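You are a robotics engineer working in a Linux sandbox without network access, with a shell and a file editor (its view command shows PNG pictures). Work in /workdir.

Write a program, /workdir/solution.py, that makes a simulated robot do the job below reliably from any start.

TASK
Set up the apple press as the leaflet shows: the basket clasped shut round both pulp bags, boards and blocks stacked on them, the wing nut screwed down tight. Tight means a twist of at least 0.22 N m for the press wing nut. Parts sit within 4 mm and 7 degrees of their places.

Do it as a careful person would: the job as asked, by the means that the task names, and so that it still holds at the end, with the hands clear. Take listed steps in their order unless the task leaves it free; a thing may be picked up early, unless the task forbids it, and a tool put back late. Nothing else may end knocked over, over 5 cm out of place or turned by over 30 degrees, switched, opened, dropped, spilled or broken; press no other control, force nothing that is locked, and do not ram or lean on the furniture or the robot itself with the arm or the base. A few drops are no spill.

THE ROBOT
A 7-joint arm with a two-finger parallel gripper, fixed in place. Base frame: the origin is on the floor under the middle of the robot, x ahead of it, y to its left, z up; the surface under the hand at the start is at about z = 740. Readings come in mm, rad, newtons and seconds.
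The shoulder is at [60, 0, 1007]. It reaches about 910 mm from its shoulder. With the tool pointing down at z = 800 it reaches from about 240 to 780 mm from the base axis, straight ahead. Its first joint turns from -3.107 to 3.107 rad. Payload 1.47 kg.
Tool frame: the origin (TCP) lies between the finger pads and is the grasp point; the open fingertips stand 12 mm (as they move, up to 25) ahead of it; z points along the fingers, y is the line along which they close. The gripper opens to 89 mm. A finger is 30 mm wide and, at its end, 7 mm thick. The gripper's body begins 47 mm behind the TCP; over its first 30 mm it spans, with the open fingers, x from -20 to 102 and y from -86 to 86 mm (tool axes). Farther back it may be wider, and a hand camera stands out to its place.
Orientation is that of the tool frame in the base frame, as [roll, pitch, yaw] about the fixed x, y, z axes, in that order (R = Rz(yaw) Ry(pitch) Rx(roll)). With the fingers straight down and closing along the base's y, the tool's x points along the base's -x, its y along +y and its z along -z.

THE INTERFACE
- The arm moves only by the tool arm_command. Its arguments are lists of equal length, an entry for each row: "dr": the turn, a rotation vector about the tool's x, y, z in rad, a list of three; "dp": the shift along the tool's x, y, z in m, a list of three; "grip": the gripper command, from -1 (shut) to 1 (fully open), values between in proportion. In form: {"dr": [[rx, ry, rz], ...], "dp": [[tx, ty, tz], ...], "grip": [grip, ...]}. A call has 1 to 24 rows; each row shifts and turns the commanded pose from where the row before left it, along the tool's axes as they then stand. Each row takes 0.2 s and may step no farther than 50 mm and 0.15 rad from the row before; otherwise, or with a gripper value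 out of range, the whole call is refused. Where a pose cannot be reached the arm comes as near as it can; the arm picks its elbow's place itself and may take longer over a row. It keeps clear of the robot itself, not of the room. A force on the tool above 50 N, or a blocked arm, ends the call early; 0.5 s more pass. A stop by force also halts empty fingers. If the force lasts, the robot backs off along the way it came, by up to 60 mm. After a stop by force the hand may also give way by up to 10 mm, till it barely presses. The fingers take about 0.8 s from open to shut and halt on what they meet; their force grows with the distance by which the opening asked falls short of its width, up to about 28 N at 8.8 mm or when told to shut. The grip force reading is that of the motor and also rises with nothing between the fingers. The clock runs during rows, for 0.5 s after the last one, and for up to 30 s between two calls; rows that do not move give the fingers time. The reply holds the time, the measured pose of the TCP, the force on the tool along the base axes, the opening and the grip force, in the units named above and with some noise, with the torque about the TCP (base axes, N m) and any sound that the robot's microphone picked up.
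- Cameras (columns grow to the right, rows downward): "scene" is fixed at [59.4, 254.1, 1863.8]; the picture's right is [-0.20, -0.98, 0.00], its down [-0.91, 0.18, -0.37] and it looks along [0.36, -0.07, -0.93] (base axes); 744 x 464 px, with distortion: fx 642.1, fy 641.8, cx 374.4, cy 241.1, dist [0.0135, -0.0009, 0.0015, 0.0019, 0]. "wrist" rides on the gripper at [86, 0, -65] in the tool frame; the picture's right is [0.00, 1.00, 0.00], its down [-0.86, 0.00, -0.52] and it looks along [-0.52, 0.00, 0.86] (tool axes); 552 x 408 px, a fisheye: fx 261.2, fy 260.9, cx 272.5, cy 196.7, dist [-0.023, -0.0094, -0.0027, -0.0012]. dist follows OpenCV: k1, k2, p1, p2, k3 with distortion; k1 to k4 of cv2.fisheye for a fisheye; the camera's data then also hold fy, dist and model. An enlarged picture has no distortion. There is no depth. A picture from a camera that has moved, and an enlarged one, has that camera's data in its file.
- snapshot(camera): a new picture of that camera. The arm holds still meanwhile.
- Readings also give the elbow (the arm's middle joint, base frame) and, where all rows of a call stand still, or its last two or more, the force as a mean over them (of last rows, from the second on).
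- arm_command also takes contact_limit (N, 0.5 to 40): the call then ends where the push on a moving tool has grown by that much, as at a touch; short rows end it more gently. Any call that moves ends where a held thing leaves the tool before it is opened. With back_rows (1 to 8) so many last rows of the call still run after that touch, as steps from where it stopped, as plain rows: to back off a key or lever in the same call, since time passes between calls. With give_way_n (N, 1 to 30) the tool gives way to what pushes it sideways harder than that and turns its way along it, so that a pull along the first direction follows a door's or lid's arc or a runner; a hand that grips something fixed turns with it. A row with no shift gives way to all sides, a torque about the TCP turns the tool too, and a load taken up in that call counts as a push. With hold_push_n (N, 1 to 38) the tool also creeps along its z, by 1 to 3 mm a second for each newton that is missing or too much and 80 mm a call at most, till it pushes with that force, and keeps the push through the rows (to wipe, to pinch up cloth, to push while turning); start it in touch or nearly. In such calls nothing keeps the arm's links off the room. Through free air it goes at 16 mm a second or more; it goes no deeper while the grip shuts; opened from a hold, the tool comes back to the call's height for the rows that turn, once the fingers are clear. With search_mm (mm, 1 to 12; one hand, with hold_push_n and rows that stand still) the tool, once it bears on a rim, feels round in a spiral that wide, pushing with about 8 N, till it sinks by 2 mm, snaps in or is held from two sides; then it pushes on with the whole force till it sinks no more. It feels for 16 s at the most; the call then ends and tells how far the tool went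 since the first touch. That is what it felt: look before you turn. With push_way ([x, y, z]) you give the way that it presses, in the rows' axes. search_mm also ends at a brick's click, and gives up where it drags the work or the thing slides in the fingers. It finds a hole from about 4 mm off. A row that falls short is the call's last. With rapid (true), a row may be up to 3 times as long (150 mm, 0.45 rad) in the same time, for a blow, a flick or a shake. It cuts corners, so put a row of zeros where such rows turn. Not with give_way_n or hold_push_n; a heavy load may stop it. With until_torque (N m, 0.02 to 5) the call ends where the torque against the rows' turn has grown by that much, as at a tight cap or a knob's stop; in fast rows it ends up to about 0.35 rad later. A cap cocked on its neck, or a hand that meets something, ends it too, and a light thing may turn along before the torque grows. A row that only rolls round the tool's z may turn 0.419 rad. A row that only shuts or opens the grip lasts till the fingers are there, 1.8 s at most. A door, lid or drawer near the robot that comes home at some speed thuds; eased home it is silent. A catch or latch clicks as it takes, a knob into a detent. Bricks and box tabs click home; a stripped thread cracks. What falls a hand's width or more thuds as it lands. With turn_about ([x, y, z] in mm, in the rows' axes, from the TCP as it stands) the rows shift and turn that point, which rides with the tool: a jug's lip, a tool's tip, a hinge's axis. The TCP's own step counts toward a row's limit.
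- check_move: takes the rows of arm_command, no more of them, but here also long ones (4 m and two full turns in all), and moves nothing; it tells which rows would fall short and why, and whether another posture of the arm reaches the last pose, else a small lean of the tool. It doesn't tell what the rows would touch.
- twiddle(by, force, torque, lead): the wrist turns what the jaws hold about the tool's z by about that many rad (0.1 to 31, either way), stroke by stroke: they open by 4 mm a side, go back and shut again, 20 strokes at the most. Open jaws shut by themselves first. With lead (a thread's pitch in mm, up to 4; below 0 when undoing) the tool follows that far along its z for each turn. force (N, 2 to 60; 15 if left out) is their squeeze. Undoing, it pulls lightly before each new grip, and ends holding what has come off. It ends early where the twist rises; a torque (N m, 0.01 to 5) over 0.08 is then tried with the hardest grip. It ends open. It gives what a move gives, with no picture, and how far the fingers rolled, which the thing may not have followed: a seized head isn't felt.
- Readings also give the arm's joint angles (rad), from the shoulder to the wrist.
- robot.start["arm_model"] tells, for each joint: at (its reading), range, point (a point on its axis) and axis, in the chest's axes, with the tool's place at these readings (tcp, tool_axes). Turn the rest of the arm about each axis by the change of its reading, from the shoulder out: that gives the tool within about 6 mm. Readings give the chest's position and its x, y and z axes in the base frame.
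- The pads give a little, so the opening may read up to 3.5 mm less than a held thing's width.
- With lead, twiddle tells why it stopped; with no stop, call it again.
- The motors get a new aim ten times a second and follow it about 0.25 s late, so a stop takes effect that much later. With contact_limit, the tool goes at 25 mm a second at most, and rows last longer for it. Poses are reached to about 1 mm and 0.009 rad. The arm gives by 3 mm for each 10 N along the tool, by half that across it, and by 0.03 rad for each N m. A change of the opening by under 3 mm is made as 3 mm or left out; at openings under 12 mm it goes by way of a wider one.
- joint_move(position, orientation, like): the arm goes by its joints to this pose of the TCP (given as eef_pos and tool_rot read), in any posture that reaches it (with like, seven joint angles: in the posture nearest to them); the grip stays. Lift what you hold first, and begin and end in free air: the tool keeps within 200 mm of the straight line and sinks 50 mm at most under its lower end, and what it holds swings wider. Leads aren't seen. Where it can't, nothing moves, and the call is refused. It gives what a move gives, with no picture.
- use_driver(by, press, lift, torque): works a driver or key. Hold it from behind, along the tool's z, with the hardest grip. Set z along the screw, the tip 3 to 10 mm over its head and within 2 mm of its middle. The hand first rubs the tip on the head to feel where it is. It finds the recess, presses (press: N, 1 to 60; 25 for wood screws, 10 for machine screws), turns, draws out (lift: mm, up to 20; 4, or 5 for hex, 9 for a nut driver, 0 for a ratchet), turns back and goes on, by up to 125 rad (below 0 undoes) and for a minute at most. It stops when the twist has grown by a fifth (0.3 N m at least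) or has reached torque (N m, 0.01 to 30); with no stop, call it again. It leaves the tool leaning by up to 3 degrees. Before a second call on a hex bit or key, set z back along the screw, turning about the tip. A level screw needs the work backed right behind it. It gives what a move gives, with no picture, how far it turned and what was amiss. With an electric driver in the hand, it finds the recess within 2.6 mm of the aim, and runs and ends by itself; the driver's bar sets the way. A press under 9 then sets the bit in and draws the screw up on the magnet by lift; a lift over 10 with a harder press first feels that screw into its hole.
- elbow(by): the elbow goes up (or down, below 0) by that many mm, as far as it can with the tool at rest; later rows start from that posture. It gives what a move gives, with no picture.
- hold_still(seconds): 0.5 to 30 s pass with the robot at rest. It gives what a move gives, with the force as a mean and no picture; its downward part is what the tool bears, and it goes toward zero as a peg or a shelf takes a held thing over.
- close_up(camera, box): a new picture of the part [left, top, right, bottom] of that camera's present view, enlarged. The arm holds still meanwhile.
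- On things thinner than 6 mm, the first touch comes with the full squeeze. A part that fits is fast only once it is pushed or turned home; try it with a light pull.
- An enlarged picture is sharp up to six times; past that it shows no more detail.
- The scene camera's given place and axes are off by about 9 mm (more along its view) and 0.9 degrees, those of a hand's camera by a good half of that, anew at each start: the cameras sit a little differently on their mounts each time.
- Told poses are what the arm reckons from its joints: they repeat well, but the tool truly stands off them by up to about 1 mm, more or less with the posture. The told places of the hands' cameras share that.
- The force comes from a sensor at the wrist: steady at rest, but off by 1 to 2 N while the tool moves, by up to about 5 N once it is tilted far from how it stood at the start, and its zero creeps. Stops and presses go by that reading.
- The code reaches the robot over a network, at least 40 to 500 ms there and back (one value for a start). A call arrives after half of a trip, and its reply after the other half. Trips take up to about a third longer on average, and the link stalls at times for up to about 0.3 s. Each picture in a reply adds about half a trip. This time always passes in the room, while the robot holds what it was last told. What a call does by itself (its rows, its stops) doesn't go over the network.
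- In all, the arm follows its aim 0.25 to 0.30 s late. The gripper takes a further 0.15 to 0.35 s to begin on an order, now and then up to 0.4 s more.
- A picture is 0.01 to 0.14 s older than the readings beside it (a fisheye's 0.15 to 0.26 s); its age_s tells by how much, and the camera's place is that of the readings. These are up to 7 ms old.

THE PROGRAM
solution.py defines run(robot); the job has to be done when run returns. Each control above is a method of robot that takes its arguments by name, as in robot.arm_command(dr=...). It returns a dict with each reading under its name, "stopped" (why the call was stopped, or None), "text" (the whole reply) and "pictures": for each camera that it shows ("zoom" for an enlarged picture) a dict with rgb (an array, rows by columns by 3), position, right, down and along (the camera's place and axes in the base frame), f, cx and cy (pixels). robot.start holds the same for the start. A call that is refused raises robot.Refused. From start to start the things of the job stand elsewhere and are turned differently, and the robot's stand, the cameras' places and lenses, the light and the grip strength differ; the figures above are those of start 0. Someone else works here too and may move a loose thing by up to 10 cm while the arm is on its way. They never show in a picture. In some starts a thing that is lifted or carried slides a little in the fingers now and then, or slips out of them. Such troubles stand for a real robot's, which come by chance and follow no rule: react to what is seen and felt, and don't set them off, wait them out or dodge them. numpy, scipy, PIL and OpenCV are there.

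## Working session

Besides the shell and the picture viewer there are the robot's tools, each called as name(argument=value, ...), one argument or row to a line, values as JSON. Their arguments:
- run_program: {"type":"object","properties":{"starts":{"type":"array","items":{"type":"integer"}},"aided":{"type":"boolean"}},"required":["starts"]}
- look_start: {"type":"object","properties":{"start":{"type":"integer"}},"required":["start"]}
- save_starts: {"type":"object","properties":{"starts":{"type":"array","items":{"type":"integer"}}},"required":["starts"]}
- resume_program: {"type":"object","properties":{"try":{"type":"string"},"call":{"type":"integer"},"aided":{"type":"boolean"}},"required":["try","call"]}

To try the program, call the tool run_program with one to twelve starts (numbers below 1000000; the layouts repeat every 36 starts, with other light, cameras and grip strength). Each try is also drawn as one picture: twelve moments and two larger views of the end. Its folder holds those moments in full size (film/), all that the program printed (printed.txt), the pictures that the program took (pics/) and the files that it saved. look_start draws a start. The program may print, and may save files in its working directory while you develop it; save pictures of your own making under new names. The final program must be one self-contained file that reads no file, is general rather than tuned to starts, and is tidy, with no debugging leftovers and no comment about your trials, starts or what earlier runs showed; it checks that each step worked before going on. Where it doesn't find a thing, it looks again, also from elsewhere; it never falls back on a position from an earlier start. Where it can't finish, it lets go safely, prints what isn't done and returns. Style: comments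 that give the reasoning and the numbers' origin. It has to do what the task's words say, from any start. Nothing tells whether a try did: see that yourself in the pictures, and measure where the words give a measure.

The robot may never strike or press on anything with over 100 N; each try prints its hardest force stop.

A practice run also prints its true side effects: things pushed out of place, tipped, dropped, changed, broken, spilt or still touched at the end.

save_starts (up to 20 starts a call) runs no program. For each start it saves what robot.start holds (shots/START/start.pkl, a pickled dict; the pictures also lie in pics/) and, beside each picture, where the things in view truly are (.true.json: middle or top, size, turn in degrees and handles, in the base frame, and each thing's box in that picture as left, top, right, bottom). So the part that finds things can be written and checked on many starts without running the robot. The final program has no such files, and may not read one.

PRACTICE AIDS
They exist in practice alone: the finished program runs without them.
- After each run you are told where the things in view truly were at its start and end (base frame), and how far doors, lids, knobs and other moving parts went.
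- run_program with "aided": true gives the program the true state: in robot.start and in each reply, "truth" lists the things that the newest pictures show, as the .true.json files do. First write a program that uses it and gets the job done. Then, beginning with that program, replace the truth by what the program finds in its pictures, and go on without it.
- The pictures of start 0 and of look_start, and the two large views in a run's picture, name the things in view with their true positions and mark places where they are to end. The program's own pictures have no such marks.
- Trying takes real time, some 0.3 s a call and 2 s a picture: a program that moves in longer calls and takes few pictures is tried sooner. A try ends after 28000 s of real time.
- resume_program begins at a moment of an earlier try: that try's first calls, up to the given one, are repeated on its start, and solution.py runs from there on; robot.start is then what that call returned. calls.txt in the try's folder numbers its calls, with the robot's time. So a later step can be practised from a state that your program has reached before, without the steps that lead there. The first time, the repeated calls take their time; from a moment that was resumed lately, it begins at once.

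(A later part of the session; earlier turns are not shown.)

```bash
cd /workdir && cat src/f_find.py src/h_scout.py
```

```text
from e_eyes import *  # build: drop


# ---------------------------------------------------------------- finding things

MATERIAL = dict(pan=IRON, basket=WOOD, bag=WOOD, holder=WOOD, board=WOOD, nut=IRON, plate=BLACK, block=WOOD, clasp=STEEL)
CELL = 2.5


class Thing:
    """Something on the table. A clasp knows the holder that it stands in, and a part of the press its seat."""

    def __init__(self, kind, T, holder=None):
        self.kind, self.shape, self.T, self.holder, self.seat = kind, SHAPE[kind], T, holder, None

    @property
    def middle(self):
        return apply(self.T, self.shape.middle)

    @property
    def bulk(self):
        return BULK[self.kind], self.T

    def hides(self, eye, other):
        """The share of another thing that lies behind this one, seen from eye."""
        back = inv(self.T)
        return BULK[self.kind].hides(apply(back, eye), apply(back @ other.T, other.shape.probes[::5])).mean()


def slices(shape, rest):
    """(height, mask) for cuts through a resting shape, near its top and foot if it is tall, round its middle."""
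    corners, middle = apply(rest, shape.corners), apply(rest, shape.middle)
    half = int(norm((corners - middle)[:, :2], axis=1).max() / CELL) + 5
    grid = np.mgrid[-half:half + 1, -half:half + 1].reshape(2, -1).T * CELL + middle[:2]
    heights = np.arange(corners[:, 2].min() + 1, corners[:, 2].max(), 2.0)
    masks = np.zeros((len(heights), len(grid)), np.float32)
    for mask, height in zip(masks, heights):
        points = apply(inv(rest), level(grid, height))
        for faces in shape.faces:
            mask[(points @ faces[:, :3].T + faces[:, 3]).max(1) < 0] = 1
    broad = np.flatnonzero(masks.sum(1) > 0.6 * masks.sum(1).max())
    ends = (broad[0], broad[-1]) if broad[-1] - broad[0] > 12 else (broad[-1],)
    return [(heights[k], masks[k].reshape(2 * half + 1, -1)) for k in ends]


class Chart:
    """What several views agree to lie over each cell of a patch of the table, at any height."""

    def __init__(self, views, table, low, high):
        self.views, self.table, self.low, self.high = views, table, np.array(low, float), high
        self.size = tuple(((np.array(high) - low) / CELL).astype(int))
        self.grid = np.indices(self.size).reshape(2, -1).T * CELL + self.low
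        self.layers, self.region = {}, np.ones(self.size, bool)
        self.clear = [np.ones(view.rgb.shape[:2], bool) for view in views]

    def table_top(self):
        """The cells of the largest bare area, with the gaps that things on it leave filled in."""
        bare = cv2.morphologyEx((self.layer(0)[..., BARE] > 0.6).astype(np.uint8), cv2.MORPH_OPEN, np.ones((7, 7)))
        _, labels, stats, _ = cv2.connectedComponentsWithStats(bare)
        top = np.pad(labels == 1 + stats[1:, cv2.CC_STAT_AREA].argmax(), 50)
        # A closing by 110 mm spans the pan.
        grown = cv2.distanceTransform((~top).astype(np.uint8), cv2.DIST_L2, 5) < 110 / CELL
        return (cv2.distanceTransform(grown.astype(np.uint8), cv2.DIST_L2, 5) > 105 / CELL)[50:-50, 50:-50]

    def leave_out(self, press, stands):
        """Leaves out what the press hides, and what lies under or behind the stands, where print mimics parts."""
        self.region &= (norm(self.grid - press[0].T[:2, 3], axis=1) > 75).reshape(self.size)
        for (view, clear), part in itertools.product(zip(self.views, self.clear), press):
            clear &= view.silhouette(part.bulk[0].solids, inv(view.T) @ part.T) == 0
        for stand in stands:
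            local = apply(inv(stand.T), level(self.grid, self.table))[:, :2]
            behind = local[:, 1] > 0 if inv(stand.T)[1, 3] < 0 else local[:, 1] < 194
            self.region &= ~(behind & (np.abs(local[:, 0]) < 230)).reshape(self.size)

    def layer(self, height):
        """The materials at that height over the table; steep, near views count most, since they see tops."""
        height = 5 * round(height / 5)
        if height not in self.layers:
            total, weights = 0, 1e-3
            for view, clear in zip(self.views, self.clear):
                points = level(self.grid, self.table + height)
                pixels = view.pixels(apply(inv(view.T), points))
                steep = (view.T[2, 3] - points[:, 2]) / norm(points - view.T[:3, 3], axis=1)
                column, row = np.rint(pixels).astype(int).clip(0, np.array(view.rgb.shape[1::-1]) - 1).T
                weight = (view.holds(pixels) * clear[row, column] * steep ** 6).reshape(*self.size, 1).astype(np.float32)
                total = total + weight * view.materials[row, column].reshape(*self.size, -1)
                weights = weights + weight
            self.layers[height] = total / weights
        return self.layers[height]

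    def candidates(self, kind, rest, count, least=0.25):
        """The best poses for a kind of thing: its material inside its outline, and not round it."""
        shape = BULK[kind]
        cuts, yaws = slices(shape, rest), range(0, 360, 8)
        scores = np.zeros((len(yaws), *self.size), np.float32)
        for height, inside in cuts:
            ring = cv2.dilate(inside, cv2.getStructuringElement(cv2.MORPH_ELLIPSE, (7, 7))) - inside
            pattern = (inside / inside.sum() - 0.8 * ring / ring.sum()) / len(cuts)
            layer = self.layer(height)[..., MATERIAL[kind]].copy()
            for score, yaw in zip(scores, yaws):
                turned = cv2.warpAffine(pattern, cv2.getRotationMatrix2D((len(pattern) // 2,) * 2, yaw, 1), pattern.shape)
                score += cv2.filter2D(layer, -1, turned, borderType=cv2.BORDER_CONSTANT)
        best, found = scores.max(0), []
        peaks = np.argwhere((best == cv2.dilate(best, np.ones((9, 9)))) & (best > least) & self.region)
        for i, j in sorted(peaks.tolist(), key=lambda peak: -best[peak[0], peak[1]])[:count]:
            turned = flat(0, 0, self.table, rad(yaws[scores[:, i, j].argmax()])) @ rest
            place = self.low + CELL * np.array([i, j]) - apply(turned, shape.middle)[:2]
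            found.append(shifted(turned, (*place, 0)))
        return found


def contrast(thing, views, known):
    """The share of a thing's unhidden silhouette that shows its material, less the share of a rim round it."""
    sums, whole = np.zeros((2, 2)), 1
    for view in views:
        inside = view.silhouette(thing.bulk[0].solids, inv(view.T) @ thing.T)
        whole = max(whole, (inside > view.covered).sum())
        width = 2 * int(np.ceil(6 * view.f / norm(thing.middle - view.T[:3, 3]))) + 1
        rim = cv2.dilate(inside, np.ones((width, width))) - cv2.dilate(inside, np.ones((3, 3)))
        for other in known:
            apart = norm(other.middle - thing.middle) - other.shape.radius
            in_front = apart < 350 and other.hides(view.T[:3, 3], thing)
            if in_front or apart < 180:
                covered = view.silhouette(other.bulk[0].solids, inv(view.T) @ other.T) > 0
                rim[covered] = 0
                if in_front:
                    inside[covered] = 0
        for total, mask in zip(sums, (inside, rim)):
            values = view.materials[mask > view.covered, MATERIAL[thing.kind]]
            total += values.sum(), len(values)
    # A small remnant proves nothing, so it counts as if half a silhouette had been looked at.
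    return sums[0, 0] / max(sums[0, 1], whole / 2) - sums[1, 0] / (sums[1, 1] + 1)


def rate(thing, views, known, **play):
    """Settles a thing on the edges in the views and tells how well it matches: over 1 if true, under 0.8 if not."""
    thing.T, fit = settle(views, thing.shape, thing.T, [other.bulk for other in known], **play)
    thing.why = contrast(thing, views, known), fit.support  # build: drop
    return contrast(thing, views, known) + 0.7 * fit.support


def steepest(views, place, count):
    """The views that show a place most nearly from above."""
    showing = [view for view in views if view.holds(view.pixels(apply(inv(view.T), [place])))[0]]
    return sorted(showing, key=lambda view: norm(view.T[:2, 3] - place[:2]))[:count]


def crowded(thing, others, depth):
    """Whether a thing would lie that deep in one of the others."""
    return (any(norm(thing.middle - other.middle) < 15 for other in others)
            or clearance(thing.shape, thing.T, [(other.shape, other.T) for other in others]) < -depth)


def pick_out(chart, wanted, known):
    """Things whose colour and edges both match and that lie clear of the known ones and of each other.

    wanted holds (kind, how many, the poses in which it may rest) triples.
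    """
    rated = []
    for kind, count, rests in wanted:
        for T in [T for rest in rests for T in chart.candidates(kind, rest, 20)]:
            thing = Thing(kind, T)
            views = steepest(chart.views, thing.middle, 3)
            if views and not crowded(thing, known, 8) and contrast(thing, views, known) > 0.25:
                rated.append((rate(thing, views, known), thing))
    found, left = [], {kind: count for kind, count, _ in wanted}
    for rating, thing in sorted(rated, key=lambda entry: -entry[0]):
        if not crowded(thing, known + found, 3):
            LOG("  found" if left[thing.kind] and rating > 0.8 else "  passed", thing.kind, thing.middle, f"{np.degrees(yaw_of(thing.T)):.0f} lean {np.degrees(lean_of(thing.T)):.0f}", np.array(thing.why) * 100, round(rating, 2)) if rating > 0.65 else 0  # build: drop
            if left[thing.kind] and rating > 0.8:
                left[thing.kind] -= 1
                found.append(thing)
    return found


def line_maps(view, blur):
    """For eight directions, how much more the edges near each pixel run that way than any other."""
    dx, dy = (cv2.Sobel(view.tones, cv2.CV_32F, *order) / 8 for order in ((1, 0), (0, 1)))
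    doubled = cv2.GaussianBlur(np.dstack([(dx * dx - dy * dy).sum(2), 2 * (dx * dy).sum(2)]), (0, 0), 1.5)
    size = norm(doubled, axis=2)
    # Saturating low lets the faint rim of a foot plate count as much as print.
    strength = size / (size + 0.01 ** 2) * view.holds(np.indices(size.shape)[::-1].reshape(2, -1).T, 8).reshape(size.shape)
    angle = np.arctan2(doubled[..., 1], doubled[..., 0])
    maps = np.array([strength * np.maximum(0, -np.cos(angle - k * np.pi / 4)) ** 4 for k in range(8)], np.float32)
    return np.array([cv2.GaussianBlur(one, (0, 0), blur) for one in maps - maps.mean(0)])


def line_scores(views, maps, places, table):
    """For each (x, y, yaw) of a stand, how well the rims of its board and foot run along edges of the pictures."""
    rims = np.array([[(-210, 0, 2), (-210, 150, 264), (210, 150, 264), (210, 0, 2), (-210, 0, 2)],
                     [(-210, 0, 2), (-210, 194, 2), (210, 194, 2), (210, 0, 2), (-210, 0, 2)]], float)
    runs = np.diff(rims, axis=1).reshape(-1, 3)
    points = np.concatenate([rims[:, :-1].reshape(-1, 3) + share * runs for share in np.arange(0.1, 1, 0.16)])
    along = np.tile(runs / 200, (6, 1))
    cos, sin = np.cos(places[:, 2:]), np.sin(places[:, 2:])
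    ends = [np.dstack([p[:, 0] * cos - p[:, 1] * sin + places[:, :1], p[:, 0] * sin + p[:, 1] * cos + places[:, 1:2],
                       p[:, 2] + table + 0 * cos]).reshape(-1, 3) for p in (points, points + along)]
    total = 0
    for view, lines in zip(views, maps):
        first, second = (view.pixels(apply(inv(view.T), end)) for end in ends)
        direction = np.rint(np.arctan2(*(second - first).T[::-1]) * 8 / np.pi).astype(int) % 8
        column, row = first.astype(int).clip(0, np.array(lines.shape[:0:-1]) - 1).T
        total = total + lines[direction, row, column] * view.holds(first)
    return total.reshape(len(places), -1).mean(1)


def find_stands(chart, views):
    """The two leaflet stands, which have the table's colour and so are found by their long edges alone."""
    shape, chance, found = SHAPE["stand"], np.random.default_rng(0), []
    spots = chart.grid.reshape(*chart.size, 2)[::10, ::10][chart.region[::10, ::10]]
    spots = spots[norm(spots, axis=1) > 600]
    maps = {blur: [line_maps(view, blur) for view in views] for blur in (6, 4, 2.5, 1.5)}
    for _ in range(2):
        places = np.array([(*spot - apply(flat(0, 0, 0, yaw), shape.middle)[:2], yaw)
                           for spot in spots for yaw in rad(np.arange(0, 360, 6))])
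        for blur, spread, keep in ((6, 0, 600), (4, 12, 300), (2.5, 6, 100), (1.5, 3, 16)):
            if spread:
                places = np.repeat(places, 20, axis=0)
                places += chance.normal(size=places.shape) * spread * np.array([1, 1, 0.005])
            scores = np.concatenate([line_scores(views, maps[blur], batch, chart.table)
                                     for batch in np.array_split(places, len(places) // 2000 + 1)])
            places = places[np.argsort(-scores)]
            # One survivor per neighbourhood keeps the candidates diverse.
            places = places[np.sort(np.unique(np.round(places / (50, 50, 0.25)), axis=0, return_index=True)[1])[:keep]]
        T, fit = max((settle(views, shape, flat(x, y, chart.table, yaw), slide=4, twist=1.5) for x, y, yaw in places),
                     key=lambda entry: entry[1].support * np.sqrt(entry[1].count))
        LOG("  stand", T[:3, 3], f"{np.degrees(yaw_of(T)):.0f} {fit.support:.2f} {fit.count:.0f}")  # build: drop
        found.append(Thing("stand", T))
        # Two stands cannot overlap, and searching beside the first keeps it from crowding out the second.
        spots = spots[norm(spots - found[0].middle[:2], axis=1) > 380]
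    return found


def turn_of_keys(views, T):
    """The pan's pose turned so that its keys lie where the views show least of the red floor."""
    keys = level(np.c_[np.r_[-72:-51:3, 54:73:3], np.zeros(14)], FLOOR)

    def redness(U):
        pixels = [view.pixels(apply(inv(view.T) @ U, keys)) for view in views]
        return np.mean([view.tones[row, column, :2].sum() for view, some in zip(views, pixels)
                        for column, row in some[view.holds(some)].astype(int)])

    return min((T @ flat(0, 0, 0, yaw) for yaw in rad(np.arange(-90, 90, 0.5))), key=redness)
from g_plan import *  # build: drop


# ---------------------------------------------------------------- knowing where things are

COUNTS = dict(basket=2, bag=2, holder=1, clasp=2, board=2, nut=1, plate=1, block=4)
ALOFT = 280.0  # a height over the table that clears the spindle (215 mm) and the stands (264 mm)


def rolled(kind, T, turn):
    """The pose of a part that has rolled over from T, by a turn in its own frame, and rests as low as before."""
    shape = SHAPE[kind]
    U = T @ nudged(np.eye(4), shape.middle, np.zeros(3), turn)
    return shifted(U, (apply(T, shape.corners)[:, 2].min() - apply(U, shape.corners)[:, 2].min()) * UP)


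class Unfinished(Exception):
    """The job cannot go on."""


class Blocked(Unfinished):
    """The arm has no way to where it should go; with another grasp it may have."""


class Lost(Exception):
    """A thing is not where it was thought to be."""

    def __init__(self, thing):
        self.thing = thing


class Scout:
    """Keeps track of the stands, the loose parts, and the press with the parts that already sit in it."""

    def __init__(self, robot):
        self.arm = Arm(robot)
        self.eyes, self.reach = Eyes(robot, self.arm), self.arm.reach
        self.table, self.home, self.ground, self.field = TABLE, None, None, None
        self.stands, self.loose, self.press = [], [], []
        # How each kind of part may rest on the table; a clasp cannot stand without its holder.
        self.rests = {kind: [np.eye(4)] for kind in COUNTS} | dict(clasp=[rolled("clasp", np.eye(4), (0, np.pi / 2, 0))])

    @property
    def pan(self):
        return self.press[0]

    def others(self, but=None):
        return [other for other in self.stands + self.loose + self.press if other is not but]

    def planner(self, but=None):
        return Planner(self.reach, self.table, [other.bulk for other in self.others(but)])

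    def solids(self, but=None):
        """All things as (shape, pose) pairs, with the pan as the hollow thing that it is."""
        return [(other.shape, other.T) if other is self.pan else other.bulk for other in self.others(but)]

    def travel(self, T, height=ALOFT):
        """Brings the empty hand to T, at least that high over the table on the way."""
        way = self.planner().route(self.arm.aim, T, hand(round(self.arm.gap)).skin, 25, height)
        if way is None or self.arm.go(*way, step=45, turn=0.14, rest=2):
            raise Blocked("the hand found no free way")

    def outlook(self, bearing, r, tilt):
        """A pose 360 mm over the table, well above the stands, with the camera on the far side."""
        return pose((*self.reach.shoulder[:2] + r * np.array([np.cos(bearing), np.sin(bearing)]), TABLE + 360),
                    pointing(bearing, tilt))

    def unwind(self):
        """Puts the arm back into the posture that all plans assume. In rows it lets its shoulder wind round."""
        if abs(self.arm.joints[2]) > 1:
            # The hand may sink by 50 mm and swing its camera down, which still clears spindle and stands.
            T = shifted(self.outlook(np.clip(self.reach.bearing(self.arm.T[:3, 3]), 0, 0.8), 470, 0.3), 60 * UP)
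            with contextlib.suppress(Blocked):
                self.travel(T, 380)
            if self.arm.T[2, 3] > self.table + 370:
                self.arm.swing(T)
            LOG("unwound", self.arm.joints)  # build: drop

    def sweep(self, bearings):
        """Fisheye views by turns of the near and the far part of the table."""
        views = []
        for bearing, (r, tilt) in zip(rad(bearings), itertools.cycle([(350, 0.55), (510, 0.8)])):
            self.travel(self.outlook(bearing, r, tilt))
            views.append(self.eyes.look())
        return views

    def circle(self, place, sides):
        """Brings the camera to face a place from each of the sides that is in reach, pausing at each."""
        planner = self.planner()
        for side in sides:
            poses = [self.eyes.facing(place, self.reach.bearing(place) + side, tilt, 360) for tilt in (0, 0.15, 0.3, 0.45)]
            T = planner.perch(next((T for T in poses if self.reach.slack(T) > 20), poses[-1]), self.arm.gap, ALOFT)
            if T is not None:
                self.travel(T)
                yield

    def lookout(self, thing, yaw, tilt):
        """A pose 300 mm from a loose part, with that heading unless a stand or the press would hide it from there."""
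        planner, options = self.planner(), []
        for turned, tilted in itertools.product((yaw, self.reach.bearing(thing.middle)), (tilt, 0.3, 0.55, 0.8)):
            T = planner.perch(self.eyes.facing(thing.middle, turned, tilted, 300), self.arm.gap, 235)
            if T is not None:
                hidden = sum(other.hides((T @ self.eyes.mount)[:3, 3], thing) for other in self.stands + self.press)
                options.append((round(hidden, 1), T))
        if not options:
            raise Unfinished(f"no view of the {thing.kind} is in reach")
        return min(options, key=lambda option: option[0])[1]

    def chart(self, views):
        """A Chart of the views; the first one also finds the table's outline."""
        if self.ground is None:
            spots = np.array([view.T[:2, 3] for view in views])
            chart = Chart(views, self.table, spots.min(0) - 430, spots.max(0) + 430)
            self.ground = chart.low, chart.high, chart.table_top()
        low, high, top = self.ground
        chart = Chart(views, self.table, low, high)
        chart.region = top.copy()
        return chart

    def move_press(self, T):
        change = T @ inv(self.pan.T)
        for part in self.press:
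            part.T = change @ part.T

    def feel_spindle(self):
        """Corrects the pan's height by a light touch on the spindle's top; returns whether it was there."""
        above = apply(self.pan.T, (SPINDLE_TOP + fingertip(0) + 15) * UP)
        self.arm.jaws(0)
        self.travel(pose(above, pointing(self.reach.bearing(above))), SPINDLE_TOP + 10)
        touched = self.arm.move(-25 * UP, step=1.5, contact_limit=3)
        if touched:
            self.move_press(shifted(self.pan.T, (self.arm.T[2, 3] - above[2] + 15) * UP))
        self.arm.move(60 * UP)
        self.arm.jaws(FULL_GAP)
        return touched

    def measure_pan(self):
        """Views the pan from four sides, which the first time also calibrates the camera; returns whether it matched."""
        shape = self.pan.shape
        views = [self.eyes.zoom(apply(self.pan.T, shape.corners))
                 for _ in self.circle(apply(self.pan.T, 70 * UP), (-2.3, -0.8, 0.8, 2.3))]
        if self.home is None:
            T, fit = self.eyes.calibrate_on_pan(views, self.pan.T, fine=False)
            self.move_press(T)
            if len(views) < 3 or fit.support < 0.35 or not self.feel_spindle():
                return False
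            T = self.eyes.calibrate_on_pan(views, self.pan.T, fine=False)[0]
            T, fit = self.eyes.calibrate_on_pan(views, turn_of_keys(views, T), fine=True)
        else:
            inside = [part.bulk for part in self.press[1:]]
            T = settle(views, shape, self.pan.T, inside, twist=0.1)[0]
            T, fit = settle(views, shape, T if inside else turn_of_keys(views, T), inside, slide=1, twist=1)
        self.move_press(T)
        # If it has been moved between two of the views, only some of them match.
        return all(settle([view], shape, T, [part.bulk for part in self.press[1:]], 1, 0.1)[1].support > 0.3 for view in views)

    def learn_pan(self, views):
        """Finds and measures the pan, and sweeps the table anew where that fails; returns the last wide views."""
        for _ in range(3):
            chart = self.chart(views)
            places = [pan.T for pan in pick_out(chart, [("pan", 1, [np.eye(4)])], self.stands)]
            # A filled pan shows too little of its red to be picked out, but still more than anything else.
            for T in places or chart.candidates("pan", np.eye(4), 1, least=0.12):
                self.press = self.press or [Thing("pan", T)]
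                self.move_press(shifted(self.pan.T, (T - self.pan.T)[:3, 3] * (1, 1, 0)))
                if self.measure_pan():
                    self.home, self.table = self.pan.T, self.pan.T[2, 3]
                    return [self.eyes.frame(view) for view in views]
            views = self.sweep(np.linspace(86, -34, 8))
        raise Unfinished("the pan was not found")

    def gather(self, views):
        """Adds the missing parts that the views show."""
        chart = self.chart(views)
        chart.leave_out(self.press, self.stands)
        known = collections.Counter(thing.kind for thing in self.others())
        known["clasp"] += 2 * (not known["holder"])
        wanted = [(kind, count - known[kind], self.rests[kind]) for kind, count in COUNTS.items() if count > known[kind]]
        found = pick_out(chart, wanted, self.others())
        self.loose += found
        for holder in (thing for thing in found if thing.kind == "holder"):
            self.loose += [Thing("clasp", holder.T @ flat(x, 0, 4), holder) for x in (-25, 25)]

    def survey(self):
        self.eyes.calibrate_on_fingers()
        # The arm starts with its elbow aside and its camera toward itself; all plans assume the elbow up.
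        if not any(self.arm.swing(self.outlook(bearing, r, 0.3)) for r in (470, 540, 400) for bearing in (0, 0.4, -0.4)):
            raise Unfinished("the arm could not raise its elbow")
        views = self.sweep(np.linspace(-42, 94, 9))
        self.eyes.bare = table_colour(views)
        views = self.learn_pan([self.eyes.frame(view) for view in views])
        self.stands = find_stands(self.chart(views), views[1::2])
        self.gather(views)
        self.field = np.array([thing.middle[:2] for thing in self.loose + self.press], np.float32)

    def forget(self, thing):
        self.loose = [other for other in self.loose if thing not in (other, other.holder)]

    def search(self, place):
        """Looks round a place from three sides, and brings what is known of the things there up to date."""
        place = np.r_[place[:2], self.table + 30]
        self.arm.jaws(FULL_GAP)
        views = [self.eyes.look() for _ in self.circle(place, (-1.2, 0, 1.2))]
        if self.pan_gone(views):
            views = self.learn_pan(views)
        for thing in [thing for thing in self.loose if not thing.holder and norm(thing.middle - place) < 170]:
            if rate(thing, views, self.others(thing), slide=2, twist=2) < 0.8:
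                self.forget(thing)
        self.gather(views)

    def sight(self, thing, view, slide):
        """Measures a loose part, or the holder that it stands in."""
        seen = thing.holder or thing
        before, screens = seen.T, [other.bulk for other in self.others(seen)]
        starts = [before] + [rolled("block", before, (np.pi / 2, 0, 0))] * (len(self.rests[seen.kind]) > 1)
        seen.T, fit = max((settle([view], seen.shape, T, screens, slide, slide, widely=True) for T in starts),
                          key=lambda entry: entry[1].support)
        LOG("sight", seen.kind, seen.middle, seen.middle - apply(before, seen.shape.middle), f"{contrast(seen, [view], self.others(seen)):.2f} {fit.support:.2f}"); TRUE(self, seen, view)  # build: drop
        for rider in self.loose:
            if rider.holder is seen:
                rider.T = seen.T @ inv(before) @ rider.T
        # Colours shift in the hand's own shade, so well matching edges are proof enough.
        unseen = fit.support < 0.45 and contrast(seen, [view], self.others(seen)) + 0.7 * fit.support < 0.85
        if unseen or lean_of(inv(before) @ seen.T) > 1:
            raise Lost(seen)

    def inland(self, spots):
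        """How far spots on the table are from its edge."""
        low, _, top = self.ground
        depth = cv2.distanceTransform(np.pad(top, 1).astype(np.uint8), cv2.DIST_L2, 5) * CELL
        return depth[tuple(((spots - low) / CELL + 1).astype(int).clip(0, np.array(depth.shape) - 1).T)]

    def free_spots(self, thing):
        """Places on the table in easy reach, the roomy ones near a thing first."""
        spots = np.mgrid[-200:700:25, -650:651:25].reshape(2, -1).T.astype(float)
        spots = spots[(self.inland(spots) > 70) & (np.abs(norm(spots - self.reach.shoulder[:2], axis=1) - 480) < 140)]
        taken = np.concatenate([apply(other.T, other.bulk[0].skin)[:, :2] for other in self.others(thing)])
        room = KDTree(taken).query(spots)[0] - norm((thing.shape.corners - thing.shape.middle)[:, :2], axis=1).max()
        # A wall can look like more table, so it is safest to stay where the parts lay at first.
        beyond = np.array([max(0, -cv2.pointPolygonTest(cv2.convexHull(self.field), spot, True)) for spot in spots.tolist()])
        order = np.argsort(norm(spots - thing.middle[:2], axis=1) - 6 * np.minimum(room, 60) + 10 * beyond)
        return spots[order[room[order] > 15]]

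    def fit_press(self, views, screens, kinds):
        """Fits the pan and the parts in it as one body; returns the pan's pose and the Fit.

        Its height and turn were measured from four sides and only a little is left to them, while the
        arm's own error shifts it by a millimetre or so from one posture to the next.
        """
        start = shifted(self.home, (self.pan.T - self.home)[:3, 3] * (1, 1, 0))

        def moved(x):
            return shifted(start, x[:3]) @ flat(0, 0, 0, x[3])

        terms = [term(view, part.shape, lambda x, U=inv(self.pan.T) @ part.T: moved(x) @ U,
                      screens + [(other.shape, other.T) for other in self.press if other is not part])
                 for view in views for part in self.press if part.kind in kinds]
        fit = Fit(terms, [1.5, 1.5, 0.5, 0.002], 5)
        LOG("  press", moved(fit.x)[:3, 3], fit.x * (1, 1, 1, 57), f"{fit.support:.2f} n{fit.count:.0f}")  # build: drop
        return moved(fit.x), fit

    def pan_gone(self, views):
        """Whether the views show enough of the pan's place to tell that it is not there."""
        fit = self.fit_press(views, [other.bulk for other in self.loose + self.stands], ["pan"])[1]
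        return fit.count > 150 and fit.support < 0.25

    def find_press(self, views, thing, kinds):
        """Moves the press to where pictures show it, which also show a part that is being put in."""
        T, fit = self.fit_press(views, [(thing.shape, thing.T)], kinds)
        if fit.support < 0.2:
            raise Lost(self.pan)
        self.move_press(T)
```

```bash
cd /workdir && cat src/g_plan.py src/b_parts.py
```

```text
from f_find import *  # build: drop


# ---------------------------------------------------------------- grasps and ways

# T is the tool's pose in the part's frame; skew is how the part turns to the jaws as they close.
Grasp = collections.namedtuple("Grasp", "cost T width opening skew", defaults=[np.eye(4)])
Plan = collections.namedtuple("Plan", "cost grasp goal drop")

LET_GO = 6.0  # mm by which the jaws open to let go
LIFT = 30.0  # mm straight up after a grasp: a clasp stands 20 deep in its holder
# The parts that fit under the pan, with level spots on their tops by which a fingertip can drag them.
TOPS = dict(plate=level(arc(32, n=16)[1:], 5), block=level([(-32, 0), (0, 0), (32, 0)], 20),
            board=level([(-36, 19), (0, 19), (0, 42), (36, 19)], 14), nut=level([(0, 0)], 24))


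def grasp(cost, tip, yaw, tilt, width, play):
    """A grasp in the part's frame, from where the middle of the fingertips is once they have closed."""
    R = pointing(yaw, tilt)
    return Grasp(cost, pose(tip - fingertip(width) * R[:, 2], R), width, min(width + 2 * play, FULL_GAP))


def corner_grasp(cost, corner, yaw, tilt, width, play):
    """A slanting grasp from where the middle of the pads' leading corner is, which is rounded by 4 mm."""
    return grasp(cost, corner + pointing(yaw, tilt) @ (-11 * np.sign(tilt), 0, 4), yaw, tilt, width, play)


def pad_below(x, z, tilt, top):
    """The x of a 1 mm grid of pad points that lie under top, for a fingertip at x, z tilted toward +x."""
    across, up = np.meshgrid(np.arange(-14.5, 15), np.arange(1.5, 38))
    low = z + across * np.sin(tilt) + up * np.cos(tilt) < top
    return (x + across * np.cos(tilt) - up * np.sin(tilt))[low]


@functools.cache
def grasps(kind):
    """The ways to hold a part. They tilt only within the fingers' plane, and cost more the less pad bears."""
    top, found = HEIGHT[kind], []
    tilts = rad([0, 8, -8, 15, -15, 22, -22, 30, -30, 38, -38, 45, -45, 52, -52, 60, -60])
    for side, tilt in itertools.product((1, -1), tilts):
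        yaw, lowest, toward = (1 - side) * np.pi / 2, 15 * abs(np.sin(tilt)), side * np.sign(tilt)
        if kind == "basket":
            # The inner pad bears with its two ends, which have to lie evenly about a gap between staves.
            touch = side * pad_below(0, top - 20, tilt, top)
            for off in rad([0, 20.4, -20.4, 40.8, -40.8]):
                tip = apply(flat(0, 0, 0, off), (-(touch.min() + touch.max()) / 2, 58, top - 20))
                found.append(grasp(2 * off ** 2, tip, yaw + off, tilt, 10, 8))
        elif kind in ("bag", "board"):
            # The inner finger has to pass beside the spindle, so the grip is off the middle.
            r, depths, enough = (52, (14, 19), 380) if kind == "bag" else (53.2, (6, 8, 10), 210)
            for x, depth in itertools.product((-34, -29, -25, -21, 0, 21, 25, 29, 34), depths):
                touch = pad_below(x, top - depth, side * tilt, top)
                near = np.abs(touch).min()
                width = np.sqrt(r ** 2 - near ** 2) - 8
                weak = (near / 14) ** 2 + 6 * max(0, 1 - (np.abs(touch) < 48).sum() / enough)
                found.append(grasp(weak, (x, 8 + width / 2, top - depth), yaw, tilt, width, 7))
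        elif kind == "block":
            for x, height in itertools.product((-30, -26, 0, 26, 30), (8, 11, 13)):
                found.append(grasp((x / 40) ** 2 + height / 12, (x, 0, max(height, lowest + 2)), yaw, tilt, 24, 7))
        elif kind == "clasp":
            # Best by its edges, so that the camera sees both prongs. A corner grasp also takes it where it lies.
            if abs(tilt) < rad(25):
                found += [grasp((1 - depth / 10) * 3, (0, 0, top - depth), yaw, tilt, 20, 7) for depth in (10, 9, 7)]
                found.append(grasp(2.5, (0, 0, top - 9 + lowest), yaw + np.pi / 2, tilt, 5, 7))
            else:
                found.append(corner_grasp(3, (-2.5 * toward, 0, 38), yaw, tilt, 20, 7))
        elif kind == "plate" and abs(tilt) < rad(35) and side > 0:
            found += [grasp(4 * tilt ** 2, (0, 0, 6.5 + lowest), rad(a), tilt, 27.6, 7) for a in range(0, 360, 30)]
        elif kind == "nut" and abs(tilt) < rad(35):
            found.append(grasp(4 * tilt ** 2, (0, 0, max(7, lowest + 2)), yaw, tilt, 31, 7))
    return found


@functools.cache
def fetching_grasps(kind):
    """More ways to hold a part, good enough to fetch it from the end of the arm's reach or to roll it upright."""
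    found = list(grasps(kind))
    middling = [g for g in found if kind in ("bag", "board", "block") and abs(apply(g.T, fingertip(g.width) * UP)[0]) < 1]
    for g, yaw, roll in itertools.product(middling, rad([0, 15, -15, 30, -30]), rad([0, 8, -8])):
        skew = nudged(np.eye(4), apply(g.T, fingertip(g.width) * UP), np.zeros(3), (roll, 0, yaw))
        opening = min(g.opening + 60 * abs(yaw) + 30 * abs(roll), FULL_GAP)
        if (yaw or roll) and clearance(hand(round(opening)), skew @ g.T, [(SHAPE[kind], np.eye(4))], 4) > 3.5:
            found.append(Grasp(g.cost + 6 * yaw ** 2 + 60 * roll ** 2, g.T, g.width, opening, skew))
    if kind == "block":
        # By its ends and aslant, so that a quarter turn in the fingers' plane rolls it over.
        for yaw, tilt in itertools.product(rad([90, -90]), rad([35, -35, 45, -45, 55, -55, 125, -125, 135, -135, 145, -145])):
            found.append(grasp(4, SHAPE[kind].middle - 3 * pointing(yaw, tilt)[:, 2], yaw, tilt, 84, 7))
    return found


def presses(spots):
    """Ways to set the lower corner of the shut fingertips, which is rounded by 4 mm, on one of the spots."""
    return [grasp(0, spot + 4 * UP + pointing(yaw, tilt) @ (11 * np.sign(tilt), 0, 4), yaw, tilt, 0, 0)
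            for spot in spots for yaw in rad(np.arange(0, 360, 30)) for tilt in rad([24, -24, 32, -32, 40, -40, 48])]


def room_to_lift(shape, T, obstacles, limit):
    """The least gap between a part and the obstacles as it rises from T past the pan's bowl, up to limit."""
    return min(clearance(shape, shifted(T, up * UP), obstacles, limit) for up in (0, 15, 30, 45))


def fits(gap, T, obstacles):
    """Whether the hand at T keeps 2 mm clear, which is about what arm and camera err by together."""
    return clearance(hand(round(gap)), T, obstacles, 2) >= 2


def drop_for(g, goal, fixed, most):
    """How far above its goal a part has to be let go for the opening hand to fit, or None."""
    def clear(drop):
        return all(fits(gap, shifted(goal @ g.T, drop * UP), fixed) for gap in (g.width, g.width + LET_GO))

    if clear(0):
        return 0.0
    if not clear(most):
        return None
    low, high = 0.0, most
    while high - low > 1:
        low, high = (low, (low + high) / 2) if clear((low + high) / 2) else ((low + high) / 2, high)
    return high


class Planner:
    """Finds grasps and ways among obstacles, given as (shape, pose) pairs, that the arm can follow."""

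    def __init__(self, reach, table, obstacles):
        self.reach, self.table, self.obstacles = reach, table, obstacles
        # A map of heights in 5 mm cells, with everything grown sideways by two cells.
        top = np.full((520, 520), table, np.float32)
        for shape, T in obstacles:
            points = apply(T, shape.skin)
            np.maximum.at(top, self._cells(points), points[:, 2])
        self.top = cv2.dilate(top, cv2.getStructuringElement(cv2.MORPH_ELLIPSE, (5, 5)))

    @staticmethod
    def _cells(points):
        cells = (points[..., :2] / 5 + 260).astype(int).clip(0, 519)
        return cells[..., 0], cells[..., 1]

    def headroom(self, T, body):
        """How far the points of body, in the frame T, are above whatever lies under them."""
        points = apply(T, body)
        return (points[:, 2] - self.top[self._cells(points)]).min()

    def _rise(self, T, body, margin, height):
        """How far T has to rise for body to be margin over all obstacles and height over the table."""
        return max(margin - self.headroom(T, body), self.table + height - apply(T, body)[:, 2].min())

    def _room(self, T, body):
        """The true gap between the points of body and the obstacles, up to 8 mm."""
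        return min((shape.distance(apply(inv(U) @ T, body), 8) for shape, U in self.obstacles), default=8)

    def _reaches(self, way):
        """Whether the arm can follow the poses. Where a joint has to rush, the wrist may flip into another posture."""
        if any(self.reach.slack(T) <= 8 for T in way):
            return False
        last = self.reach.joints(way[0], 0.02)
        for before, T in zip(way[:1] + way, way):
            joints = self.reach.joints(T, 0.02)
            # Away from that, no joint turns by more than 0.3 rad in a step of 25 mm.
            if joints is None or np.abs(joints - last).max() > 0.4 * max(1, norm(T - before) / 25):
                return False
            last = joints
        return True

    def within_reach(self, T, lift=lambda T: 0):
        """T, raised by lift(T) and drawn in toward the shoulder as far as the arm needs; or None."""
        bearing = self.reach.bearing(T[:3, 3])
        for inward in range(0, 300, 10):
            U = shifted(T, -inward * np.array([np.cos(bearing), np.sin(bearing), 0]))
            U = shifted(U, lift(U) * UP)
            if self.reach.slack(U) > 12 and self.reach.joints(U, 0.05) is not None:
                return U
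        return None

    def perch(self, T, gap, height):
        """A pose in reach near T with the hand at least that high over the table and clear of all; or None."""
        body = hand(round(gap)).skin
        return self.within_reach(T, lambda U: max(0, self._rise(U, body, 25, height)))

    def _strain(self, T, gap, leeway):
        """A cost for holding the tool at T, or None if that or the pose leeway from it is out of reach."""
        if T[2, 2] > -0.47 or abs(T[2, 1]) > 0.45 or apply(T, hand(round(gap)).corners)[:, 2].min() < self.table - 1:
            return None
        joints = self.reach.joints(T)
        if joints is None or self.reach.joints(shifted(T, leeway)) is None:
            return None
        # A hand that leans back from its camera sees the work from above, which is better. It also
        # costs to stretch the arm, to straighten the wrist and to turn it near its end.
        tilt = heading(T)[1]
        return (tilt ** 2 * (1 if tilt > 0 else 3) + max(0, 40 - self.reach.slack(T)) / 15
                + max(0, 0.3 - abs(joints[5])) * 6 + max(0, abs(joints[6]) - 2.4) * 2)

    def plan(self, thing, choice, goals, leeway, fixed, most_drop):
        """The best Plan to take a thing by a grasp of the choice and lower it to one of the goals, or None.

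        It must also be able to hover leeway off the goal, among the fixed obstacles there.
        """
        best, options = None, []
        for g in choice:
            take = thing.T @ g.skew @ g.T
            strain = self._strain(take, g.width, LIFT * UP)
            if strain is not None:
                options.append((g.cost + strain, g, take))
        for cost, g, take in sorted(options, key=lambda option: option[0]):
            if best and cost >= best.cost:
                break
            room = min(clearance(hand(round(gap)), shifted(take, up * UP), self.obstacles, 12)
                       for gap, up in ((g.width, 0), (g.opening, 0), (g.opening, 20), (g.opening, 45)))
            for goal in goals if room > 2.5 else ():
                strain = self._strain(goal @ g.T, g.width, leeway)
                if strain is None or best and cost + 12 / room + strain >= best.cost + 1:
                    continue
                drop = drop_for(g, goal, fixed, most_drop)
                if drop is not None and all(fits(g.width, shifted(goal @ g.T, share * leeway), fixed) for share in (0.5, 1)):
                    total = cost + 12 / room - 1 + strain + 0.08 * drop
                    if best is None or total < best.cost:
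                        best = Plan(total, g, goal, drop)
        return best

    def route(self, start, end, body, margin, height):
        """Poses about 20 mm apart from start to end, as low and short as can be, or None.

        The points of body keep margin over all obstacles and height over the table, except on leaving
        and arriving. Low ways keep a fall short if a part slips out.
        """
        for first in itertools.islice(self._exits(start, body, margin, height), 3):
            for last in itertools.islice(self._exits(end, body, margin, height), 3):
                way = self._arch(first, last, body, margin, height)
                if way:
                    return [first, *way, last, end]
        return None

    def _exits(self, T, body, margin, height):
        """High enough poses that a free, straight line joins to T: right above it or, where a stand
        overhangs or the arm is at full stretch, more and more aslant."""
        room = self._room(T, body) - 0.5
        for aside in [(0, 0), *(spot for r in (40, 80, 130, 190, 260) for spot in arc(r, n=12)[1:])]:
            U = shifted(T, (*aside, 0))
            U = shifted(U, max(0, self._rise(U, body, margin, height)) * UP)
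            line = [between(T, U, share) for share in np.linspace(1, 0, int(norm(U - T) / 8) + 1, endpoint=False)]
            if self._reaches(line[::4]) and all(self._room(V, body) >= min(room, 7 if any(aside) else 1) for V in line):
                yield U

    def _arch(self, start, end, body, margin, height):
        """The best of some ways with one bend between two poses that are high enough, or None."""
        joints = [self.reach.joints(T, 0.02) for T in (start, end)]
        # The wrist cannot turn round and round, so its angles at both ends tell which way to turn.
        change = joints[1] - joints[0]
        spin = change[0] - change[6] + wrap(heading(end)[0] - heading(start)[0] - change[0] + change[6])
        unspun = flat(0, 0, 0, -spin) @ end
        first, last = start[:2, 3], end[:2, 3]
        bends = [(first + last) / 2]
        if norm(last - first) > 100:
            bends += [*arc(90, n=6, at=first)[1:], *arc(130, n=10, at=last)[1:], *arc(220, n=10, at=last)[1:]]
        ways = []
        for bend in bends:
            legs = norm(bend - first), norm(last - bend)
            count = int(max(sum(legs) / 20, abs(spin) / 0.12, norm(turn_of(inv(start) @ unspun)) / 0.12)) + 1
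            way = []
            for share in np.linspace(0, 1, count + 1):
                T = flat(0, 0, 0, share * spin) @ between(start, unspun, share)
                T[:2, 3] = [np.interp(share * sum(legs), np.cumsum([0, *legs]), xs) for xs in zip(first, bend, last)]
                way.append(shifted(T, self._rise(T, body, margin, height) * UP))
            # Rising a step early and sinking a step late clears what lies between two poses.
            heights = np.array([T[2, 3] for T in way])
            heights = np.pad(heights, 1, "edge")[np.arange(count + 1)[:, None] + (0, 1, 2)].max(1)
            heights[[0, -1]] = np.maximum(heights[[0, -1]], (start[2, 3], end[2, 3]))
            for T, z in zip(way, heights):
                T[2, 3] = z
            length = sum(legs) + np.abs(np.diff([start[2, 3], *heights, end[2, 3]])).sum() / 2
            ways.append((length * (heights.mean() - min(start[2, 3], end[2, 3]) + 120), way))
        return next((way for _, way in sorted(ways, key=lambda entry: entry[0]) if self._reaches(way)), None)
from a_geometry import *  # build: drop


# ---------------------------------------------------------------- the press and the hand (mm, measured)
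# Each part's frame lies in its underside. Basket halves, bags and boards have it on the axis of their
# arc, which bulges toward +y. The pan has it on the table under the spindle, x along the black keys.

FLOOR, SPINDLE_TOP, EYE_X = 42.0, 215.0, 72.0
HEIGHT = dict(basket=94.0, clasp=50.0, bag=88.0, board=14.0, block=20.0, plate=16.0, nut=24.0)


def sector(inner, outer, first, last, low, high):
    return prism(np.r_[arc(outer, first, last, 2), arc(inner, first, last, 1)], low, high)


def half_moon(r, chord):
    first = np.degrees(np.arcsin(chord / r))
    return arc(r, first, 180 - first, 24)


def ball(r, at):
    rings = [level(arc(r * np.cos(a), n=16)[1:], r * np.sin(a)) for a in rad(np.linspace(-80, 80, 9))]
    return np.concatenate(rings)[:, [2, 0, 1]] + at


def make_pan():
    spindle = np.r_[disc(6.1, FLOOR, 212.7, 24), level(arc(4.5, n=24)[1:], SPINDLE_TOP)]
    keys = [(key, DARK) for key in mirrored(box(50, 74.1, -1.8, 1.8, FLOOR, 42.6), 0)]
    bowl = np.r_[level(arc(88.6, n=96)[1:], 37.8), level(arc(91.1, n=96)[1:], 56.4)]
    ribs = [level(np.r_[arc(71.5, a - 18, a + 18, 8), arc(67, a + 18, a - 18, 8), arc(71.5, a - 18, n=0)], 46.6)
            for a in range(30, 360, 60)]
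    return Shape([(spindle, PLAIN), *keys], [level(arc(88, n=96), 56.4), *ribs], [(bowl, RED)])


def make_basket():
    staves = [sector(55, 62, middle - 8.85, middle + 8.85, 0, 94) for middle in 90 + 20.4 * np.arange(-3.5, 4)]
    ends = mirrored(box(49.3, 62.8, 2, 6.6, 0, 94), 0)
    eyes = mirrored(disc(6.25, 68.5, 82, 20, (EYE_X, 6.4)), 0)
    mouths = mirrored(level(arc(4.4, n=20, at=(EYE_X, 6.4)), 82), 0)
    shape = Shape([(wood, WARM) for wood in staves + ends] + [(eye, RED) for eye in eyes], mouths, step=2.0)
    # The staves' outer edges run too close to the hoops to be told from them.
    shape.drawn &= (norm(shape.points[:, :2], axis=1) < 61.2) | (shape.points[:, 1] < 5) | (np.abs(shape.points[:, 0]) > 64)
    return shape


def make_clasp():
    """Two prongs under a head that is 5 mm thick, though its rounded edges show as if it were 3."""
    prongs = mirrored(np.r_[disc(2.2, 1.6, 25, 12, (0, 7)), disc(1, -0.4, 0, 12, (0, 7))], 1)
    return Shape([(steel, PLAIN) for steel in [box(-1.5, 1.5, -10, 10, 25, 49.5), *prongs]], step=1.0)


def make_bag():
    """A half cylinder rounded by 6 mm at its corners and 4 mm at its ends, so that only its outline shows."""
    rings = []
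    for bend in rad([0, 30, 60, 90]):
        inset, short = 4 * (1 - np.cos(bend)), 4 * (1 - np.sin(bend))
        outline = np.r_[arc(51.8 - inset, 20, 160, 18), arc(6 - inset, 185, 270, 3, (-43, 15.5)),
                        arc(6 - inset, -90, -5, 3, (43, 15.5))]
        rings.append(prism(outline, 2 + short, 88.5 - short))
    return Shape([(np.concatenate(rings), WARM)])


def make_nut():
    arms = mirrored(disc(4.5, 15, 44, 16)[:, [2, 0, 1]] + (0, 0, 14), 0)
    knobs = mirrored(ball(7.6, (48.2, 0, 14.5)), 0)
    return Shape([(iron, RED) for iron in [disc(15.8, 0, 24, 40), *arms, *knobs]],
                 [level(arc(6.2, n=32), 24)], step=1.5)


def upright(yz, x0, x1):
    return prism(np.array(yz, float), x0, x1)[:, [2, 0, 1]]


def make_stand(pad=0.0):
    """A leaflet's stand: a board that leans back by 30 degrees over a foot plate, on two gussets."""
    board = upright([(-pad / 2, 2), (151 - pad, 264 + pad / 2), (154 + pad, 262.5 + pad / 2), (3.5 + pad, 2)],
                    -210 - pad, 210 + pad)
    gussets = mirrored(upright([(3.5, 2), (183, 2), (123 + pad, 210)], 126 - pad / 2, 128 + pad / 2), 0)
    return Shape([(card, PLAIN) for card in [board, box(-210, 210, 0, 193, 0, 2), *gussets]], step=6)


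SHAPE = dict(
    pan=make_pan(), basket=make_basket(), clasp=make_clasp(), bag=make_bag(), nut=make_nut(), stand=make_stand(),
    # Boards and blocks have rounded edges, so that their outlines lie 1 mm under their tops.
    board=Shape([(prism(half_moon(53.2, 7.7), 0, 13), BROWN)]),
    block=Shape([(box(-42, 42, -12, 12, 0, 19), WARM)]),
    plate=Shape([(disc(37, 0, 5, 64), DARK), (disc(13.8, 5, 16, 32), DARK)], [level(arc(6.6, n=24), 16)], step=1.5),
    holder=Shape([(box(-50, 50, -22, 22, 0, 24), WARM)]),
)
# What things block. For the pan it is the bowl, the spout, which may be on either side, and the spindle;
# flat parts fit under it, between its legs. The stands are measured from afar, and their tops only to 10 mm.
BULK = SHAPE | dict(
    pan=Shape([(disc(91, 36, 57), RED), (box(-8, 8, -122, 122, 24, 50), RED), (disc(6.1, 57, SPINDLE_TOP, 12), PLAIN)]),
    stand=make_stand(pad=12))


def fingertip(gap):
    """How far the fingertips stand ahead of the TCP: they swing on 55 mm links as the jaws close."""
    return np.sqrt(55.0 ** 2 - (gap / 2 - 9) ** 2) - 29.9


def blade(half, r, end, near, far):
    """A layer of a finger with rounded corners, in a frame at the fingertip on the pad's face."""
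    outline = np.r_[arc(r, 0, 90, 3, (half - r, end - r)), arc(r, 90, 180, 3, (r - half, end - r)),
                    [[-half, -38.2], [half, -38.2]]]
    return prism(outline, near, far)[:, [0, 2, 1]]


FINGER = [blade(15, 4.3, -1.15, 0, 2), blade(15.1, 3.6, 0.2, 2, 6.9), box(-6.9, 6.9, 6.9, 13.9, -45, -11)]


def jaws(gap):
    """Corners of the fingers' layers, and of rough blocks for their links and the palm, in the tool frame."""
    tip = np.array([0, gap / 2, fingertip(gap)])
    links = np.r_[box(-13, 13, 4, 15, -48, -30) + tip, box(-13, 13, 8, 26, -50, -45),
                  box(-7, 7, 30, 48.5, -76, -68) + tip]
    return ([side for layer in FINGER for side in mirrored(layer + tip, 1)],
            [*mirrored(links, 1), box(-22, 25, -50, 50, -125, -47)])


@functools.cache
def hand(gap):
    """The whole hand with camera and wrist, at an opening in whole mm."""
    fingers, palm = jaws(gap)
    behind = [box(20, 105, -16, 16, -95, -47), box(-56, -30, -25, 25, -118, -78), disc(50, -290, -125, 12)]
    return Shape([(layer, DARK) for layer in fingers], fillers=palm + behind, step=3.0)
```

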